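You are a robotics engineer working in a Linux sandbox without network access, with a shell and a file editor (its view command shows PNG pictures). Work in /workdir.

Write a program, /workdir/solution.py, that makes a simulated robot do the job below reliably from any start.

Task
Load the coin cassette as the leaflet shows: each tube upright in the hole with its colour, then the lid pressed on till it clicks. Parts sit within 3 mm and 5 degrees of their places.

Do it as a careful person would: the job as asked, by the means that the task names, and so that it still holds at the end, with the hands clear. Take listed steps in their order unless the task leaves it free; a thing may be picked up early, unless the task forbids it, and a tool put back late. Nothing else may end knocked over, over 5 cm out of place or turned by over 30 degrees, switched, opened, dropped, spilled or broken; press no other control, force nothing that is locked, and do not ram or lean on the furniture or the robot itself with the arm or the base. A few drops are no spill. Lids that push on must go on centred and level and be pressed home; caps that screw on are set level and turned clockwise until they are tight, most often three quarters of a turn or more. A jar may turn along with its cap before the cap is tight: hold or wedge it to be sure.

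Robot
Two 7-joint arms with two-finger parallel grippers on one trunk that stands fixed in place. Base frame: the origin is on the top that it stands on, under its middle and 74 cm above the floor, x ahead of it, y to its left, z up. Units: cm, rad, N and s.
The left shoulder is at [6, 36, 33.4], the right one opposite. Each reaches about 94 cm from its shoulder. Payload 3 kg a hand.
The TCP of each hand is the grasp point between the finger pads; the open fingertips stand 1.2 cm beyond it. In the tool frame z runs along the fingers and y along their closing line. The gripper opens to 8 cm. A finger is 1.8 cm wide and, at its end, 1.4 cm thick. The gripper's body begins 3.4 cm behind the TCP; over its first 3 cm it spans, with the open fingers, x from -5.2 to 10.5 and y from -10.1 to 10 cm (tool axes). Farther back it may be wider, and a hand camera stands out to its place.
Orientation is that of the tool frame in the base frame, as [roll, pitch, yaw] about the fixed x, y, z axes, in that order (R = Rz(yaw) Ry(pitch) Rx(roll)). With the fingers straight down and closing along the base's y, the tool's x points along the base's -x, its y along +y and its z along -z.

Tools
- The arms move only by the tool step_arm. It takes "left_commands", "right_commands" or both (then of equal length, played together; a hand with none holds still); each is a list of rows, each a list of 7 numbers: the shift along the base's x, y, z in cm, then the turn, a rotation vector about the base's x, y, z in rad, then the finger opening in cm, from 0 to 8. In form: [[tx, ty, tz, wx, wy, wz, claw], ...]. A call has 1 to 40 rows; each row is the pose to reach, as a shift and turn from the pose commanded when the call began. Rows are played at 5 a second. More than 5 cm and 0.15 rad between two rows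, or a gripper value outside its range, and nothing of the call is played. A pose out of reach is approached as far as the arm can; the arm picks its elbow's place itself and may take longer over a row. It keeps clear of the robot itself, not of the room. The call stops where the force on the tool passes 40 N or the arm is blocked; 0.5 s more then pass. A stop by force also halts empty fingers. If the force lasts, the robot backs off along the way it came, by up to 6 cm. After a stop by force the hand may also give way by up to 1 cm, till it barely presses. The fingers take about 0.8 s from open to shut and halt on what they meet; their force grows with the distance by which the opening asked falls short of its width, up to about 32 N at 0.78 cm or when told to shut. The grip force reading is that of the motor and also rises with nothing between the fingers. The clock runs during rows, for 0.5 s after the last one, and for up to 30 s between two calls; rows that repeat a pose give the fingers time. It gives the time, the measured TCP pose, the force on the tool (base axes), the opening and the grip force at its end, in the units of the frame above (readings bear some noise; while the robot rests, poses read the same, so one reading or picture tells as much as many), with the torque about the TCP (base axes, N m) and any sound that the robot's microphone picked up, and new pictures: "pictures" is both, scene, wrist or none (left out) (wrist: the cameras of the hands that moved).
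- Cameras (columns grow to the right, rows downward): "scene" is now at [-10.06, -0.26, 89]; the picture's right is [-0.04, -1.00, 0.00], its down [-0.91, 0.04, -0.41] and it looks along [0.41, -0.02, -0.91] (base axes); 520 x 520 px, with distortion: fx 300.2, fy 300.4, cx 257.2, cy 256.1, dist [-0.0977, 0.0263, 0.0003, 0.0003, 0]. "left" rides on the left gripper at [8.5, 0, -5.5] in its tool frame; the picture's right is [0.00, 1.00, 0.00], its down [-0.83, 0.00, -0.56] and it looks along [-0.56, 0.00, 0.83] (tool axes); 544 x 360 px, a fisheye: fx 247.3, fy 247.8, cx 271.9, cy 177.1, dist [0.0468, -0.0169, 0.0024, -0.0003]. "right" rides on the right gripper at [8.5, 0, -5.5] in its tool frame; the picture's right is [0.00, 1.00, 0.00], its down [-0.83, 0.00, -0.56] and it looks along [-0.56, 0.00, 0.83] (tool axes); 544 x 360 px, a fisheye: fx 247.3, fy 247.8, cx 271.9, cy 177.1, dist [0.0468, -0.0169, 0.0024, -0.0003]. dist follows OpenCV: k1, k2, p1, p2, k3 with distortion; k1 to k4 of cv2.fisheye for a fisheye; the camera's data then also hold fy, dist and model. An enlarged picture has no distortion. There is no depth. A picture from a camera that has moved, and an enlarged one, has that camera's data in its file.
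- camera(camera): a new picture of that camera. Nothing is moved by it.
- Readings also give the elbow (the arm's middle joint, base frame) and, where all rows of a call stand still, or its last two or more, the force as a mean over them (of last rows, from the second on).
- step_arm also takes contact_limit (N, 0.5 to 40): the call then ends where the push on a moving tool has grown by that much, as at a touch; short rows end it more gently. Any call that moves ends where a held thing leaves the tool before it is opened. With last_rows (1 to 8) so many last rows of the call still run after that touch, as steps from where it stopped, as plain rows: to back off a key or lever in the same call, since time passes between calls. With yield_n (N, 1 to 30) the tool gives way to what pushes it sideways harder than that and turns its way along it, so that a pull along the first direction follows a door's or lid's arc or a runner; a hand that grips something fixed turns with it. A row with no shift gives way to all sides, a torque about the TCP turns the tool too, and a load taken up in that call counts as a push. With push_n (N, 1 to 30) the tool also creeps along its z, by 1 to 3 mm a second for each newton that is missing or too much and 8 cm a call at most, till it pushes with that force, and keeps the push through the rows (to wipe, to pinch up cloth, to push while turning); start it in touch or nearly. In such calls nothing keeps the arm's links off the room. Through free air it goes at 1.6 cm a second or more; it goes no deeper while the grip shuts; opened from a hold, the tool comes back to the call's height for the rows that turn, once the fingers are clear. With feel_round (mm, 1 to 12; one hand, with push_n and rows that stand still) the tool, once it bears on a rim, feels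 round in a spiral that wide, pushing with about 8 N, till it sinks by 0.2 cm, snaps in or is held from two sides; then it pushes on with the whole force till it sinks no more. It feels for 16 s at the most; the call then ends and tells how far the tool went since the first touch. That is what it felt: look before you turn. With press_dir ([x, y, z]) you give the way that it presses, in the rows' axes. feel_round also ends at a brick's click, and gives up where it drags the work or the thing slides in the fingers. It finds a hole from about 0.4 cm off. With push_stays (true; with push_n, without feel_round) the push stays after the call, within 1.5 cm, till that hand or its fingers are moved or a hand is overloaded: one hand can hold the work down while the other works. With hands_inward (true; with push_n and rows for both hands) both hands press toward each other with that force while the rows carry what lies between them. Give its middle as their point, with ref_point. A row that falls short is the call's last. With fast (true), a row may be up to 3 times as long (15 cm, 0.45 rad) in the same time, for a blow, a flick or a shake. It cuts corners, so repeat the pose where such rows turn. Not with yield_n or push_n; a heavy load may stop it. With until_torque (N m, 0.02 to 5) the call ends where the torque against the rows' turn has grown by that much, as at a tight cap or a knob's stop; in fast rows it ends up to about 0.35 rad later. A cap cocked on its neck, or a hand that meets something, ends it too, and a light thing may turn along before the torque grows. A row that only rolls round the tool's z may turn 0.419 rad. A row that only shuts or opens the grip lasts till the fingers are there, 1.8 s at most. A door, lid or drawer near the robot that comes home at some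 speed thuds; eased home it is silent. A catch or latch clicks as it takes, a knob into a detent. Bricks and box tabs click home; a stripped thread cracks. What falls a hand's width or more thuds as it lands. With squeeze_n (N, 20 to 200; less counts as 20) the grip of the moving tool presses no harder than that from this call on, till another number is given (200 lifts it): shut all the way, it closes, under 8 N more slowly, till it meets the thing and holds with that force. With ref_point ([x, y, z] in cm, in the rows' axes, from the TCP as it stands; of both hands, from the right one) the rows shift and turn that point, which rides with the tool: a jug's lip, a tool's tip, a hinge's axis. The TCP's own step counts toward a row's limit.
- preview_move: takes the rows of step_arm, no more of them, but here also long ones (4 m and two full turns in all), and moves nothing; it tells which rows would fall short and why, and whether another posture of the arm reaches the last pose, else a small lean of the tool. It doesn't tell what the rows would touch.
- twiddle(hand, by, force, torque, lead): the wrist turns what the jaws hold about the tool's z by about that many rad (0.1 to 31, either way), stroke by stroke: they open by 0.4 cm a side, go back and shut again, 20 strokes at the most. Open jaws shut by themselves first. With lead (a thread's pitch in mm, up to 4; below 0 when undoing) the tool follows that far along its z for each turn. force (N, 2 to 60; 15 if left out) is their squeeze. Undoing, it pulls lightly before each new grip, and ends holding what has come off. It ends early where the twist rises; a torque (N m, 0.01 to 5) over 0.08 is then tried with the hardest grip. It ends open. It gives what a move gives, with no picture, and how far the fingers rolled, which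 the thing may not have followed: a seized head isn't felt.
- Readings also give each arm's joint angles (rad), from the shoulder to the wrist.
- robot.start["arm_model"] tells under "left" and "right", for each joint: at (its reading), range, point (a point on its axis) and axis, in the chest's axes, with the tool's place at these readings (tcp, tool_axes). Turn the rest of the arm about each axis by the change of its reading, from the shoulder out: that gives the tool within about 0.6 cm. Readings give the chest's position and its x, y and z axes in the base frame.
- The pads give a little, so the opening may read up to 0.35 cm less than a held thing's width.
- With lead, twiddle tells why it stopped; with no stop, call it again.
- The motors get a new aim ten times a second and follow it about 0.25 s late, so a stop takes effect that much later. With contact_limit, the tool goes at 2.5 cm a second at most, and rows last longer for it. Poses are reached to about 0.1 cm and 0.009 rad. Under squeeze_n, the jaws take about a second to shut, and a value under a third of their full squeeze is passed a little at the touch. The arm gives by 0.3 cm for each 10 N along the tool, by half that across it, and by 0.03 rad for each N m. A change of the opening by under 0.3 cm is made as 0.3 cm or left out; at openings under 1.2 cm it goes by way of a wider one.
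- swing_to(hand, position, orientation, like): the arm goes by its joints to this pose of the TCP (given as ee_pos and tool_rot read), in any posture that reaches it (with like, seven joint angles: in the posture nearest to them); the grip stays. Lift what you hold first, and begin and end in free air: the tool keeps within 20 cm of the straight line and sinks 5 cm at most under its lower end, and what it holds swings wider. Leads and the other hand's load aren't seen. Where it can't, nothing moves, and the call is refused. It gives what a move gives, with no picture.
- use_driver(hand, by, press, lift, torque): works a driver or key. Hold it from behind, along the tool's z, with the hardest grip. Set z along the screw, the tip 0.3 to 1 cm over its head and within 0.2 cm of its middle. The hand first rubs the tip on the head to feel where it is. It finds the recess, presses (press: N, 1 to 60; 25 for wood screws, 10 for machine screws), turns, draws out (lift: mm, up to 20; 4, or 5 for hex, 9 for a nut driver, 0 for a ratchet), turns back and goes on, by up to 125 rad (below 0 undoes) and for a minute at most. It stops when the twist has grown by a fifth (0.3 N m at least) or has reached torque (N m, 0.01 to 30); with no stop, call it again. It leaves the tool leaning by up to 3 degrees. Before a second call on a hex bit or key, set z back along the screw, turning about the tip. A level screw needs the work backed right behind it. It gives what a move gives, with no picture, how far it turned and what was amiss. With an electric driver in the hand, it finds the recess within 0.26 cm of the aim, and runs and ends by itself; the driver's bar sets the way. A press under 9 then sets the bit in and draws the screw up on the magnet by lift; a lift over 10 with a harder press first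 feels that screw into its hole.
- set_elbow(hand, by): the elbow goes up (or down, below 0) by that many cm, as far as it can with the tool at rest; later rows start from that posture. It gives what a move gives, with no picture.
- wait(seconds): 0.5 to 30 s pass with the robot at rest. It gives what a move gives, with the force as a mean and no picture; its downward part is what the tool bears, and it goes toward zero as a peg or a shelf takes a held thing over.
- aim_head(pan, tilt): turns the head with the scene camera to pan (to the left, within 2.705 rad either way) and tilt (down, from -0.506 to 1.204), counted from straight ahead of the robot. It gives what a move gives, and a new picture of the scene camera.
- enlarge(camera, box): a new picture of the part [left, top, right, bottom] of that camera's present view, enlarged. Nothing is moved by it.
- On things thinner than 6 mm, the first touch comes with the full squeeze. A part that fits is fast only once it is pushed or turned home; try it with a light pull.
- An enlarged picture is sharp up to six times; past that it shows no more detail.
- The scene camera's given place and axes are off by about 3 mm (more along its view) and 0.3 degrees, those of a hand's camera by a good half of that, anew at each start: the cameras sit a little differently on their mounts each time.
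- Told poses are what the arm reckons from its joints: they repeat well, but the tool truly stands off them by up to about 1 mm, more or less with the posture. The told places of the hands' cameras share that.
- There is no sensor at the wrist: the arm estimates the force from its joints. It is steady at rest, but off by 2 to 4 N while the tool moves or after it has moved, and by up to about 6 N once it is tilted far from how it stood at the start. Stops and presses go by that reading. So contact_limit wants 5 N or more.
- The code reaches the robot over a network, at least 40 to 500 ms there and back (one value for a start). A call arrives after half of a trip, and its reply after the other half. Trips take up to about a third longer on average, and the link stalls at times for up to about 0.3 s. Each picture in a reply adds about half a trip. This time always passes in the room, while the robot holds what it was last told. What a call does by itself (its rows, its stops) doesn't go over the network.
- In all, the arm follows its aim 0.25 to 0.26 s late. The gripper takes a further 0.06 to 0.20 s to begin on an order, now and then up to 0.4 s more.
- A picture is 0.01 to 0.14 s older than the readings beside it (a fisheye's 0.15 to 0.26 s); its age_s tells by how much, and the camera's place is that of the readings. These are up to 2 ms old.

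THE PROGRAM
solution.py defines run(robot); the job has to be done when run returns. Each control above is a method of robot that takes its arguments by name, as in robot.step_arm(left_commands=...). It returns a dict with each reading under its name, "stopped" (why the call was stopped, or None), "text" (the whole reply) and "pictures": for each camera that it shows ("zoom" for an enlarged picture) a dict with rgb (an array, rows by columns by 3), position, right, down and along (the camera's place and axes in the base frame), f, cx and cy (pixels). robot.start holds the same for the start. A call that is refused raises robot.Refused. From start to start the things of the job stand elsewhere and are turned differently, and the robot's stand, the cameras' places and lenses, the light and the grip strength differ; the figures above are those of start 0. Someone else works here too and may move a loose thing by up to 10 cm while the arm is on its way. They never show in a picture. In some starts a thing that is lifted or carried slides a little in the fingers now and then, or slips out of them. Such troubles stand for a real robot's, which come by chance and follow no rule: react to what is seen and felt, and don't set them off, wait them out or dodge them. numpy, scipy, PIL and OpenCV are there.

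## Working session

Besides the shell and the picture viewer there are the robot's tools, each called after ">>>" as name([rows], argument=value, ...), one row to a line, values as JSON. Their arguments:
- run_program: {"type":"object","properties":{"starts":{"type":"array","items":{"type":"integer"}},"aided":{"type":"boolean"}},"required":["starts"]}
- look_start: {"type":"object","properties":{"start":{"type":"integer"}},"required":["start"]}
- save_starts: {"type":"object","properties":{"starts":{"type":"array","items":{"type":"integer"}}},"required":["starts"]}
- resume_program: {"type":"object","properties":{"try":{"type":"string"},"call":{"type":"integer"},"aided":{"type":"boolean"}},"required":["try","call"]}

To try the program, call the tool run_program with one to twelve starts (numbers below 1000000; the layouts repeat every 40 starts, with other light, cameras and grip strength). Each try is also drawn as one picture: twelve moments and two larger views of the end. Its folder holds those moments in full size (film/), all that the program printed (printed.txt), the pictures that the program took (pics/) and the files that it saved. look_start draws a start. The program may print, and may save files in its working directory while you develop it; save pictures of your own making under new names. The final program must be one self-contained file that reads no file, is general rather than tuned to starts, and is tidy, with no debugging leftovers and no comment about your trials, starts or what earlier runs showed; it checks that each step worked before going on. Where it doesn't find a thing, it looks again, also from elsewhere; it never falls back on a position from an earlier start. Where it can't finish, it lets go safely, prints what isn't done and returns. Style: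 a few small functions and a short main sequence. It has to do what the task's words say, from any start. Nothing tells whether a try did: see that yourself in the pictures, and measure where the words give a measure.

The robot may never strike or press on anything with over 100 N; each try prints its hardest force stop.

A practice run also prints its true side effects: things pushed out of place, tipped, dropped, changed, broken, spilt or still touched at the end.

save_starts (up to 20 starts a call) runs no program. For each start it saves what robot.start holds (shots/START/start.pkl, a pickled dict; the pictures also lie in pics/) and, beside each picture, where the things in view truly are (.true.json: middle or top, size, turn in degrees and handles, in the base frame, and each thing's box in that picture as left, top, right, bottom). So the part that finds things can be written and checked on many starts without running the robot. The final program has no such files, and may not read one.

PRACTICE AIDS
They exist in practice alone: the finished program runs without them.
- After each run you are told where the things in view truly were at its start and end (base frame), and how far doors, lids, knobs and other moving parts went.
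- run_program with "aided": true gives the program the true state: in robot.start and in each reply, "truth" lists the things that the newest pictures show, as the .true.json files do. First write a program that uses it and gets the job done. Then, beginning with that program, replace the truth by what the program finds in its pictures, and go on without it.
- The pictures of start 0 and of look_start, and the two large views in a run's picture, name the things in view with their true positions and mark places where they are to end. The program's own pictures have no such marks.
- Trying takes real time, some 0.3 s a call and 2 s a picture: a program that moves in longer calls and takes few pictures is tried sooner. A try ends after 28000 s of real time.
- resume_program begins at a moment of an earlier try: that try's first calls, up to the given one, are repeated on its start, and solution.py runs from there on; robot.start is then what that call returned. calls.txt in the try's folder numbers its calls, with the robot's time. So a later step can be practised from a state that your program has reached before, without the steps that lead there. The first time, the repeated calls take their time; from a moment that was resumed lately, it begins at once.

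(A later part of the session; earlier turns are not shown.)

```bash
cd /workdir && ls && cat lg.sh && W=200 ./lg.sh runs/022_start14 | tail -120
```

```text
base.py
build.sh
bundle.py
cam.py
cls.py
colstat.py
exp1.py
exp2.py
exp3.py
exp4.py
exp5.py
lg.sh
mcview.py
mkcache.py
mont.py
ov.py
pics
prog.py
runs
scenes.pkl
shots
slides.py
slips.py
solution.py
src
src_v1
src_v2
start0
sub.py
sv.py
t_all.py
t_hand.py
t_hue.py
t_ik.py
t_map.py
t_mc.py
t_plan.py
t_plan2.py
t_prev.py
t_scene.py
t_seat.py
t_seat2.py
t_shove.py
t_survey.py
t_tape.py
t_true.py
t_vote.py
t_vote2.py
t_vote3.py
t_why.py
t_why2.py
tile.py
top.py
truth.py
v
#!/bin/sh
# short view of logs: repeated lines are folded
for d in "$@"; do echo "== $d"; grep -v -e '  carry' -e "  set_elbow" -e 'SURVEY' -e '  vote' $d/log.txt | grep -v "contact_limit': [0-9]*}.*  $" | grep -v "contact_limit': 6}" | sed -E 's/ hand would fall short: row [0-9, ]*\(row [0-9]*: the arm / /; s/; (another|no clear).*//; s/stopped in row [0-9]* \([a-z]* hand\)://; s/; the commanded.*//; s/ [0-9]+s\]/]/; s/ +/ /g' | awk '/ fit/{ n=split($0,a,"col "); split($0,b," q \\["); if (a[2]+0>0.4 && b[2]+0>0.55) next } /PLAN/{ sub(/there.*grip/,"grip") } / preview/{k=$3 $4 $5 $6 $7 $8; if (k==last){c++; next} last=k} !/ preview/{last=""} {if(c){print "   +" c " more"; c=0} print}' | cut -c1-${W:-150}; done
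[433] fit lid [0.067, -0.118, -0.123, 0.0, -0.015, -0.0] -> [0.082, -0.066, -0.521, 0.001, 0.012, -0.001] q [0.4, 0.79, 0.79] col 0.41
[437] step right {'contact_limit': 8} [37.53, 9.31, 13.28] F [-1.5, -0.5, -0.1] w 4.18 the force on the tool changed by as much as was asked; the 
[438] step right {'contact_limit': 22} [37.52, 9.27, 13.26] F [-0.3, -1.5, 0.1] w 4.18 the force on the tool changed by as much as was asked; the 
[447] step right {'contact_limit': 8} [37.53, 9.26, 13.26] F [0.2, -1.9, 1.3] w 4.18 the force on the tool changed by as much as was asked; the 
[448] step right {'contact_limit': 22} [37.55, 9.27, 13.24] F [-0.1, -1.4, 0.6] w 4.18 the force on the tool changed by as much as was asked; the 
[451] RETRY lid: it does not go into its place
[490] PLAN lid left grip [ 0. 0. -0.7 0. 0. 0. ] top 20 SEAT 
[504] fit frame [36.844, 9.789, 0.0, 0.0, 0.0, 4.582] -> [36.97, 9.738, -0.106, -0.001, -0.001, 4.582] q [0.65, 0.65] col 0.39
[511] step left {'contact_limit': 8} [37.49, 9.75, 13.75] F [-1.2, 0.5, 1.5] w 4.14 the force on the tool changed by as much as was asked; the c 
[514] fit frame [36.97, 9.738, -0.106, -0.001, -0.001, 4.582] -> [37.072, 9.7, -0.158, -0.002, -0.002, 4.589] q [0.45, 0.55] col 0.39
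[521] step left {'contact_limit': 8} [37.5, 9.7, 13.74] F [-0.2, 0.0, -1.7] w 4.14 the force on the tool changed by as much as was asked; the c 
[524] fit frame [37.072, 9.7, -0.158, -0.002, -0.002, 4.589] -> [37.117, 9.707, -0.169, -0.003, -0.001, 4.592] q [0.46, 0.52] col 0.39
[531] step left {'contact_limit': 8} [37.57, 9.76, 13.72] F [-0.4, 0.1, -0.3] w 4.14 the force on the tool changed by as much as was asked; the c 
[533] RETRY lid: it does not go into its place
[536] step left {'contact_limit': 15} [54.05, 45.13, 15.55] F [-0.2, 0.6, -0.6] w 2.07 the held thing left the tool
[536] RETRY the held thing left the tool
[564] PLAN lid left grip [ 0. 0. -0.7 0. 0. 0. ] top 20 SEAT 
[578] fit frame [36.858, 9.783, 0.0, 0.0, 0.0, 4.579] -> [36.944, 9.704, -0.062, -0.001, -0.002, 4.582] q [0.64, 0.64] col 0.39
[585] step left {'contact_limit': 8} [37.48, 9.69, 13.79] F [0.0, 0.1, 1.1] w 4.14 the force on the tool changed by as much as was asked; the c 
[588] fit frame [36.944, 9.704, -0.062, -0.001, -0.002, 4.582] -> [37.091, 9.708, -0.166, -0.001, -0.002, 4.59] q [0.51, 0.61] col 0.39
[595] step left {'contact_limit': 8} [37.51, 9.78, 14.08] F [-0.9, -0.4, 0.4] w 4.14 the force on the tool changed by as much as was asked; the c 
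[598] fit frame [37.091, 9.708, -0.166, -0.001, -0.002, 4.59] -> [37.162, 9.693, -0.246, -0.001, -0.002, 4.59] q [0.41, 0.65] col 0.39
[604] step left {'push_n': 10, 'press_dir': [0, 0, -1], 'feel_round': 3} [37.51, 9.68, 14.26] F [0.6, 0.5, -0.5] w 4.14 it sank and bears again, or is held from two sides; the comm 
[606] step left {'contact_limit': 8} [37.54, 9.66, 14.24] F [-0.4, -0.2, 1.6] w 4.14 the force on the tool changed by as much as was asked; the c 
[608] RETRY lid: it does not go into its place
[647] PLAN lid left grip [ 0. 0. -0.7 0. 0. 0. ] top 20 SEAT 
[661] fit frame [36.835, 9.722, 0.0, 0.0, 0.0, 4.581] -> [37.053, 9.678, -0.115, -0.001, -0.002, 4.586] q [0.61, 0.63] col 0.39
[668] step left {'contact_limit': 8} [37.47, 9.73, 13.26] F [-0.7, 0.2, 0.2] w 4.18 the force on the tool changed by as much as was asked; the c 
[671] fit frame [37.053, 9.678, -0.115, -0.001, -0.002, 4.586] -> [37.125, 9.711, -0.22, -0.001, -0.003, 4.584] q [0.68, 0.67] col 0.40
[672] fit lid [-0.079, 0.021, -0.687, 0.001, -0.003, -0.004] -> [-0.044, 0.011, -0.707, 0.001, -0.004, -0.006] q [0.44, 0.7, 0.44] col 0.42
[678] step left {'contact_limit': 8} [37.55, 9.69, 13.25] F [0.8, 0.7, 0.8] w 4.18 the force on the tool changed by as much as was asked; the c 
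[681] fit frame [37.125, 9.711, -0.22, -0.001, -0.003, 4.584] -> [37.069, 9.728, -0.183, -0.001, -0.003, 4.583] q [0.64, 0.64] col 0.38
[688] step left {'contact_limit': 8} [37.53, 9.7, 13.69] F [0.6, -1.0, -0.3] w 4.14 the force on the tool changed by as much as was asked; the c 
[690] RETRY lid: it does not go into its place
[724] PLAN lid left grip [ 0. 0. -0.7 0. 0. 0. ] top 20 SEAT 
[736] fit frame [36.817, 9.78, 0.0, 0.0, 0.0, 4.582] -> [36.937, 9.704, -0.076, -0.001, -0.001, 4.581] q [0.6, 0.61] col 0.38
[743] step left {'contact_limit': 8} [37.4, 9.66, 14.18] F [-0.4, 0.2, 0.1] w 4.14 the force on the tool changed by as much as was asked; the c 
[746] fit frame [36.937, 9.704, -0.076, -0.001, -0.001, 4.581] -> [37.029, 9.696, -0.112, -0.002, -0.002, 4.584] q [0.38, 0.65] col 0.39
[747] fit lid [-0.011, 0.052, -1.127, -0.0, -0.002, -0.001] -> [0.009, 0.008, -1.07, 0.0, 0.037, -0.004] q [0.41, 0.71, 0.42] col 0.46
[753] step left {'contact_limit': 8} [37.46, 9.62, 13.66] F [0.0, 0.5, 1.1] w 4.14 the force on the tool changed by as much as was asked; the c 
[756] fit frame [37.029, 9.696, -0.112, -0.002, -0.002, 4.584] -> [37.025, 9.703, -0.146, -0.003, -0.003, 4.584] q [0.27, 0.64] col 0.38
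[763] step left {'contact_limit': 8} [37.49, 9.62, 13.61] F [0.7, -0.8, -0.9] w 4.14 the force on the tool changed by as much as was asked; the c 
[765] RETRY lid: it does not go into its place
[780] swing_to left 0 [1.2, 30.71, 65.3] [-0.9, -0.5, -0.0, 2.3, 0.1, 1.4, -2.5] 
[805] PLAN lid left grip [ 0. 0. -0.7 0. 0. 0. ] top 20 SEAT 
[819] fit frame [36.849, 9.81, 0.0, 0.0, 0.0, 4.581] -> [37.102, 9.715, -0.154, -0.001, -0.002, 4.585] q [0.66, 0.66] col 0.39
[820] fit lid [0.0, 0.0, -0.7, 0.0, 0.0, 0.0] -> [0.002, 0.01, -0.754, -0.0, -0.005, -0.002] q [0.46, 0.7, 0.7] col 0.42
[826] step left {'contact_limit': 8} [37.58, 9.64, 13.3] F [0.1, -0.1, 1.7] w 4.18 the force on the tool changed by as much as was asked; the c 
[829] fit frame [37.102, 9.715, -0.154, -0.001, -0.002, 4.585] -> [37.097, 9.713, -0.188, -0.001, -0.002, 4.587] q [0.69, 0.69] col 0.39
[830] fit lid [0.002, 0.01, -0.754, -0.0, -0.005, -0.002] -> [-0.008, 0.046, -0.748, -0.0, -0.003, -0.003] q [0.45, 0.71, 0.45] col 0.42
[836] step left {'contact_limit': 8} [37.55, 9.71, 13.28] F [-1.7, 0.8, 0.9] w 4.18 the force on the tool changed by as much as was asked; the c 
[839] fit frame [37.097, 9.713, -0.188, -0.001, -0.002, 4.587] -> [37.117, 9.734, -0.218, -0.001, -0.003, 4.584] q [0.69, 0.69] col 0.38
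[840] fit lid [-0.008, 0.046, -0.748, -0.0, -0.003, -0.003] -> [0.024, 0.013, -0.702, -0.0, -0.004, -0.004] q [0.45, 0.73, 0.45] col 0.41
[846] step left {'contact_limit': 8} [37.53, 9.67, 13.26] F [-1.9, 0.4, 2.1] w 4.18 the force on the tool changed by as much as was asked; the c 
[848] RETRY lid: it does not go into its place
[882] PLAN lid left grip [ 0. 0. -0.7 0. 0. 0. ] top 20 SEAT 
[894] fit frame [36.822, 9.769, 0.0, 0.0, 0.0, 4.58] -> [36.938, 9.712, -0.079, -0.001, -0.001, 4.582] q [0.7, 0.7] col 0.39
[895] fit lid [0.0, 0.0, -0.7, 0.0, 0.0, 0.0] -> [-0.054, 0.062, -0.76, 0.0, -0.005, 0.003] q [0.46, 0.7, 0.71] col 0.42
[901] step left {'contact_limit': 8} [37.39, 9.76, 13.7] F [-1.5, 2.5, 2.6] w 4.18 the force on the tool changed by as much as was asked; the c 
[904] fit frame [36.938, 9.712, -0.079, -0.001, -0.001, 4.582] -> [36.997, 9.692, -0.124, -0.002, -0.002, 4.585] q [0.71, 0.71] col 0.38
[905] fit lid [-0.054, 0.062, -0.76, 0.0, -0.005, 0.003] -> [-0.027, 0.043, -0.751, 0.0, 0.003, 0.001] q [0.46, 0.48, 0.39] col 0.41
[911] step left {'contact_limit': 8} [37.5, 9.69, 13.17] F [-1.7, -0.4, 0.7] w 4.18 the force on the tool changed by as much as was asked; the c 
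[914] fit frame [36.997, 9.692, -0.124, -0.002, -0.002, 4.585] -> [37.251, 9.687, -0.235, -0.001, -0.004, 4.589] q [0.64, 0.63] col 0.40
[915] fit lid [-0.027, 0.043, -0.751, 0.0, 0.003, 0.001] -> [-0.054, 0.022, -0.618, 0.001, -0.005, -0.0] q [0.44, 0.58, 0.41] col 0.40
[921] step left {'contact_limit': 8} [37.61, 9.73, 13.12] F [-1.3, 0.7, 2.5] w 4.18 the force on the tool changed by as much as was asked; the c 
[923] RETRY lid: it does not go into its place
[962] PLAN lid left grip [ 0. 0. -0.7 0. 0. 0. ] top 20 SEAT 
[976] fit frame [36.869, 9.835, 0.0, 0.0, 0.0, 4.583] -> [36.979, 9.693, -0.085, -0.001, -0.001, 4.583] q [0.7, 0.71] col 0.40
[977] fit lid [0.0, 0.0, -0.7, 0.0, 0.0, 0.0] -> [-0.154, 0.072, -0.763, 0.001, 0.003, 0.0] q [0.46, 0.72, 0.45] col 0.41
[983] step left {'contact_limit': 8} [37.58, 9.77, 13.29] F [-1.9, -0.8, 0.0] w 4.18 the force on the tool changed by as much as was asked; the c 
[986] fit frame [36.979, 9.693, -0.085, -0.001, -0.001, 4.583] -> [36.972, 9.715, -0.097, -0.002, -0.002, 4.583] q [0.7, 0.7] col 0.39
[987] fit lid [-0.154, 0.072, -0.763, 0.001, 0.003, 0.0] -> [-0.099, 0.062, -0.702, 0.001, 0.005, -0.001] q [0.44, 0.71, 0.42] col 0.41
[993] step left {'contact_limit': 8} [37.5, 9.76, 13.27] F [-5.0, 3.7, 14.0] w 4.18 the force on the tool changed by as much as was asked; the c 
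[996] fit frame [36.972, 9.715, -0.097, -0.002, -0.002, 4.583] -> [36.948, 9.691, -0.103, -0.003, -0.003, 4.583] q [0.63, 0.64] col 0.38
[1003] step left {'contact_limit': 8} [37.46, 9.82, 14.27] F [-0.1, 1.3, -1.3] w 4.14 the force on the tool changed by as much as was asked; the c 
[1005] RETRY lid: it does not go into its place
[1039] PLAN lid left grip [ 0. 0. -0.7 0. 0. 0. ] top 20 SEAT 
[1053] fit frame [36.834, 9.786, 0.0, 0.0, 0.0, 4.581] -> [36.979, 9.719, -0.085, -0.002, -0.001, 4.583] q [0.71, 0.72] col 0.40
[1060] step left {'contact_limit': 8} [37.47, 9.73, 13.31] F [-1.6, 1.0, 3.0] w 4.18 the force on the tool changed by as much as was asked; the c 
[1070] step left {'contact_limit': 8} [37.54, 9.71, 13.28] F [-3.0, 1.2, -0.3] w 4.18 the force on the tool changed by as much as was asked; the c 
[1073] fit frame [37.067, 9.716, -0.164, -0.002, -0.002, 4.584] -> [37.21, 9.723, -0.254, -0.001, -0.004, 4.585] q [0.67, 0.67] col 0.40
[1074] fit lid [-0.051, 0.05, -0.725, -0.0, -0.013, -0.001] -> [-0.034, 0.017, -0.695, 0.0, -0.015, -0.002] q [0.46, 0.74, 0.45] col 0.42
[1079] step left {'push_n': 10, 'press_dir': [0, 0, -1], 'feel_round': 3} [37.55, 9.65, 13.26] F [-0.6, 1.2, 0.8] w 4.18 it sank and bears again, or is held from two sides; the comm 
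[1081] step left {'contact_limit': 8} [37.55, 9.65, 13.23] F [0.7, 0.4, 1.8] w 4.18 the force on the tool changed by as much as was asked; the c 
[1083] RETRY lid: it does not go into its place
[1122] PLAN lid left grip [ 0. 0. -0.7 0. 0. 0. ] top 20 SEAT 
[1136] fit frame [36.855, 9.798, 0.0, 0.0, 0.0, 4.582] -> [36.934, 9.702, -0.058, -0.001, -0.001, 4.581] q [0.6, 0.6] col 0.38
[1142] step left {'push_n': 10, 'press_dir': [0, 0, -1], 'feel_round': 3} [37.53, 9.66, 13.68] F [0.4, 0.2, -2.0] w 4.14 it sank and bears again, or is held from two sides; the comm 
[1144] step left {'contact_limit': 8} [37.57, 9.61, 13.66] F [0.6, 0.0, -2.5] w 4.14 the force on the tool changed by as much as was asked; the c 
[1147] fit frame [36.934, 9.702, -0.058, -0.001, -0.001, 4.581] -> [36.982, 9.714, -0.084, -0.002, -0.002, 4.581] q [0.45, 0.64] col 0.40
[1148] fit lid [0.019, 0.06, -1.145, -0.0, -0.003, -0.002] -> [0.042, 0.027, -1.076, -0.0, 0.033, -0.004] q [0.42, 0.72, 0.44] col 0.45
[1154] step left {'contact_limit': 8} [37.48, 9.59, 13.64] F [2.8, 0.6, -3.7] w 4.14 the force on the tool changed by as much as was asked; the c 
[1157] fit frame [36.982, 9.714, -0.084, -0.002, -0.002, 4.581] -> [37.021, 9.722, -0.116, -0.002, -0.003, 4.583] q [0.45, 0.62] col 0.39
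[1164] step left {'contact_limit': 8} [37.49, 9.65, 13.61] F [0.7, 1.5, -2.2] w 4.14 the force on the tool changed by as much as was asked; the c 
[1166] RETRY lid: it does not go into its place
[1200] PLAN lid left grip [ 0. 0. -0.7 0. 0. 0. ] top 20 SEAT 
[1210] step left {} [53.82, 44.67, 14.17] F [0.1, -0.9, -1.6] w 0.0 the held thing left the tool
[1210] RETRY the held thing left the tool
[1238] PLAN lid left grip [ 0. 0. -0.7 0. 0. 0. ] top 20 SEAT 
[1252] fit frame [36.858, 9.813, 0.0, 0.0, 0.0, 4.58] -> [36.996, 9.732, -0.108, -0.001, -0.001, 4.582] q [0.7, 0.7] col 0.39
[1259] step left {'contact_limit': 8} [37.51, 9.71, 13.37] F [1.3, 2.4, -0.5] w 4.18 the force on the tool changed by as much as was asked; the c 
[1262] fit frame [36.996, 9.732, -0.108, -0.001, -0.001, 4.582] -> [36.98, 9.724, -0.133, -0.002, -0.002, 4.582] q [0.69, 0.7] col 0.38
[1269] step left {'contact_limit': 8} [37.49, 9.72, 13.32] F [0.9, 1.3, -3.9] w 4.18 the force on the tool changed by as much as was asked; the c 
[1272] fit frame [36.98, 9.724, -0.133, -0.002, -0.002, 4.582] -> [36.999, 9.721, -0.134, -0.003, -0.002, 4.582] q [0.7, 0.71] col 0.39
[1273] fit lid [-0.027, 0.033, -0.814, 0.0, -0.004, -0.001] -> [-0.034, 0.062, -0.694, 0.001, 0.0, -0.002] q [0.45, 0.72, 0.45] col 0.41
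[1278] step left {'push_n': 10, 'press_dir': [0, 0, -1], 'feel_round': 3} [37.54, 9.7, 13.28] F [-1.6, 1.2, 1.6] w 4.18 it sank and bears again, or is held from two sides; the comm 
[1280] step left {'contact_limit': 8} [37.55, 9.67, 13.25] F [-1.4, 0.2, -0.9] w 4.18 the force on the tool changed by as much as was asked; the c 
[1282] RETRY lid: it does not go into its place
[1321] PLAN lid left grip [ 0. 0. -0.7 0. 0. 0. ] top 20 SEAT 
[1335] fit frame [36.88, 9.701, 0.0, 0.0, 0.0, 4.581] -> [37.037, 9.722, -0.134, -0.001, -0.001, 4.585] q [0.69, 0.69] col 0.40
[1336] fit lid [0.0, 0.0, -0.7, 0.0, 0.0, 0.0] -> [-0.067, 0.067, -0.736, 0.001, 0.001, -0.001] q [0.45, 0.71, 0.69] col 0.41
[1342] step left {'contact_limit': 8} [37.53, 9.75, 13.28] F [0.7, 1.5, -0.5] w 4.18 the force on the tool changed by as much as was asked; the c 
[1345] fit frame [37.037, 9.722, -0.134, -0.001, -0.001, 4.585] -> [37.148, 9.712, -0.209, -0.001, -0.002, 4.585] q [0.69, 0.7] col 0.40
[1351] step left {'push_n': 10, 'press_dir': [0, 0, -1], 'feel_round': 3} [37.54, 9.65, 13.54] F [3.1, 14.8, 6.0] w 4.14 
[1352] step left {'contact_limit': 22} [37.52, 9.6, 13.5] F [0.7, 1.6, -2.7] w 4.14 the force on the tool passed its limit at 40 N (the reading 
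[1353] step left {'contact_limit': 8} [37.52, 9.6, 13.49] F [-0.4, 1.6, -0.5] w 4.14 the force on the tool changed by as much as was asked; the c 
[1356] fit frame [37.148, 9.712, -0.209, -0.001, -0.002, 4.585] -> [37.041, 9.71, -0.183, -0.002, -0.004, 4.58] q [0.63, 0.63] col 0.38
[1363] step left {'contact_limit': 8} [37.58, 9.69, 13.48] F [0.4, 3.4, -2.0] w 4.14 the force on the tool changed by as much as was asked; the c 
[1365] RETRY lid: it does not go into its place
[1391] END
```

```bash
cd /workdir && cat src/f_steps.py
```

```text
# ---------------------------------------------------------------- the steps

PATIENCE = 14                                   # attempts for each thing


def approach(move, scene):
    """Go over the thing and look just where it is. Gives the hand's pose at it, or None if the move no longer fits."""
    name, arm, skew = move.name, move.arm, pose_at(yaw=move.skew)
    arm.opening = 0 if move.kind == DRAG else opening_for(name, move.skew)
    arm.move(*move.there)
    arm.raise_elbow()
    guess = np.r_[scene.things[name][:3], (arm.aim - skew + move.grip)[3:]]
    view = arm.look_at(to_base(guess, hull(name) * 1.3))
    doubt = pose_at(.5, .5, yaw=0 if is_standing(name, guess) else .06)
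    pose = measure(view, name, [guess], doubt, pose_at(z=.15), {**without(scene.things, name, 'table'), 'hand': arm.pose})
    if np.linalg.norm(pose[:2] - guess[:2]) > 2:
        raise Retry(f'{name}: it was moved')
    pose[2] = guess[2]
    hand, scene.things[name] = hand_for(pose, move.grip) + skew, pose
    if move.kind == DRAG:
        return hand
    if name in TUBES and abs(pose[4]) > 1 and coin_vote(view, name, pose) < -.04:
        scene.things[name] = flipped(pose)
        return None
    return hand if any(ways_on(arm, scene, name, move.grip, [(move.end, move.onward[-1])], [over(hand), hand])) else None


def reach_for(arm, name, hand):
    arm.move(over(hand))
    if not arm.feel_to(hand):
        raise Retry(f'{name}: something is in the way of the fingers')


def drag(arm, name, hand, shift):
    """Press the fingertips on a thing and draw it along."""
    reach_for(arm, name, hand + .3 * UP)
    arm.push_down(8)
    if arm.pose[2] < hand[2] - 1.3:
        raise Retry(f'{name}: the fingers missed it')
    arm.push_down(8, shift)
    arm.move(over(arm.aim))


def pick_up(arm, name, hand, grip):
    reach_for(arm, name, hand)
    arm.set_fingers(0)
    arm.grip = grip
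    if not arm.holds(name):
        raise Retry(f'{name}: the fingers did not get it')


def check_grip(arm, name):
    """Measure how the thing sits in the fingers now: it may have slid down."""
    view = arm.look_at(to_base(thing_in(arm.pose, arm.grip), hull(name) * (1.2, 1.2, 1.4))).within(arm.pose)
    if name == 'lid':
        slides, doubt, slack = [0, .5], pose_at(.3, .15, .2, 0, .02), pose_at(roll=.004, yaw=.004)
    else:
        slides, doubt, slack = [0, 1, 2], pose_at(.3, .15, 1, 0, .12), pose_at(roll=.004)
    guesses = arm.grip + pose_at(*np.outer(axes_of(arm.grip)[:, 2], -np.array(slides)))
    arm.grip = measure(view, name, guesses, doubt, slack, {'hand': pose_at()})


def check_frame(arm, scene, name):
    """Measure the frame's pose through the hand camera."""
    guess = scene.things['frame']
    reach = PIN if name == 'lid' else 6
    view = arm.look_at(to_base(guess, SEATS[name] * (1, 1, 0) + grid((-reach, reach), (-5, 4), (0, 5))))
    others = {**without(scene.things, 'frame', 'table'), 'hand': arm.pose, name: thing_in(arm.pose, arm.grip)}
    scene.things['frame'] = measure(
        view, 'frame', [guess], pose_at(.4, .4, yaw=.015), pose_at(z=.15, roll=.003, pitch=.003), others)


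def carry(arm, scene, name, ends):
    """Take the held thing to the first of these ends that is in reach. Gives its pose there."""
    for corners, end in ways_on(arm, scene, name, arm.grip, ends):
        arm.move(*corners[:-1])
        if not arm.feel_to(corners[-1], 15):
            raise Retry(arm.stopped or f'{name}: something is in its way')
        return end
    raise Retry(f'{name}: no way to carry it')


def let_go(arm, name):
    arm.set_fingers(opening_for(name))
    arm.move(over(arm.aim))


def set_down(arm, name, spot):
    """Lower the held thing straight and level onto the mat, and let go."""
    hand = hand_for(spot, arm.grip)
    arm.move(hand + 3 * UP)
    arm.feel_to(off_the_table(hand - .5 * UP), 6, .2)
    let_go(arm, name)


def line_up(arm, scene, name):
    """Bring the held thing just over its seat. Gives the hand's pose at the seat."""
    check_frame(arm, scene, name)
    check_grip(arm, name)
    seat = seat_of(name, scene.things['frame'])
    seat[3:] = 0, 0, arm.aim[5] + wrapped(seat[5] - arm.aim[5], np.pi)
    hand = hand_for(seat, arm.grip)
    height = max(arm.aim[2], hand[2] + 5.5)
    arm.move(np.r_[arm.aim[:2], height, hand[3:]], np.r_[hand[:2], height, hand[3:]], hand + 4 * UP)
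    return hand


def slide_in(arm, hand):
    """Lower a tube into its hole, and tell whether it is in."""
    if not arm.feel_to(hand + .2 * UP, 8, .25) and arm.width > 1:
        arm.push_down(12, feel_round=3)
    return arm.pose[2] < hand[2] + 1.5


def press_on(arm, hand):
    """Set the lid on the pins and press it down, and tell whether it clicked."""
    arm.clicked = False
    arm.feel_to(hand - .2 * UP, 8, .2)
    if arm.pose[2] > hand[2] + .5 and arm.width > 1:
        arm.push_down(10, feel_round=3)
    for force in (22, 8):
        if arm.pose[2] < hand[2] + .5 and not arm.clicked:
            arm.feel_to(arm.aim - 1.5 * UP, force, .05)
    return arm.clicked


def seat(arm, scene, name):
    """Put the held thing into its seat and let go. After a miss, back off and measure again."""
    look = arm.aim
    for _ in range(3):
        hand = line_up(arm, scene, name)
        if (press_on if name == 'lid' else slide_in)(arm, hand):
            return let_go(arm, name)
        arm.move(np.r_[hand[:2], max(look[2], hand[2] + 5.5), hand[3:]], look)
    raise Retry(f'{name}: it does not go into its place')


def put_aside(arm, scene, name):
    """After a setback, set down what the hand still holds."""
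    if arm.holds(name):
        try:
            set_down(arm, name, carry(arm, scene, name, ways_to_spot(arm, scene, name, arm.grip, arm.aim)))
        except Retry:
            arm.feel_to(off_the_table(arm.aim - arm.aim[2] * UP))
    arm.set_fingers(opening_for(name))


def go_to_rest(arm, things):
    """Take the empty hand to the side of the table."""
    if abs(arm.aim - arm.rest).max() > .3:
        way = route(arm, in_the_way(arm, things), hand_points(arm.width), arm.rest, 18 if things else 41)
        try:
            arm.move(*way or [np.r_[arm.aim[:2], arm.rest[2], arm.aim[3:]]])
        except Retry as setback:
            print(setback)
        arm.set_fingers(8)
    arm.raise_elbow()
    arm.swing_to_rest()


def transfer(move, scene, hand):
    """Pick the thing up and take it to the end of the move, or to another that is as good."""
    name, arm = move.name, move.arm
    others = ways_to_seat(arm, scene, name, move.grip) if move.kind == SEAT else ways_to_spot(arm, scene, name, move.grip, hand)
    try:
        pick_up(arm, name, hand, move.grip)
        scene.things[name] = end = carry(arm, scene, name, [(move.end, move.onward[-1]), *others])
        if move.kind == SEAT:
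            seat(arm, scene, name)
        else:
            set_down(arm, name, end)
    except Retry:
        put_aside(arm, scene, name)
        raise


def work_on(arms, scene, wanted):
    """Make the next move for the wanted thing, and tell whether that has put it into its seat."""
    for _ in range(3):
        move = plan(arms, scene, wanted)
        hand = approach(move, scene)
        if hand is None:
            go_to_rest(move.arm, scene.things)
        elif move.kind == DRAG:
            drag(move.arm, move.name, hand, move.onward[1] - move.onward[0])
            return False
        else:
            transfer(move, scene, hand)
            return move.kind == SEAT
    raise Retry(f'{wanted}: no way to take it on')


def run(robot):
    arms = [Arm(robot, side) for side in ('left', 'right')]
    head = View(robot.aim_head(pan=0, tilt=1.1)['pictures']['scene'])
    things, loaded, to_do, attempts, in_doubt = {}, [], list(SEATS), Counter(), False
    while to_do and attempts[to_do[0]] <= PATIENCE:
        for arm in arms:
            go_to_rest(arm, things)
        attempts[to_do[0]] += 1
        try:
            scene = survey(robot, arms, head, loaded, in_doubt)
            things, to_do, in_doubt = scene.things, [name for name in SEATS if name not in scene.seated], False
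            if to_do and attempts[to_do[0]] <= PATIENCE and work_on(arms, scene, to_do[0]):
                loaded.append(to_do[0])
        except Retry as setback:
            print(setback)
            in_doubt = True
    print('not done: ' + ', '.join(to_do) if to_do else 'done')
```

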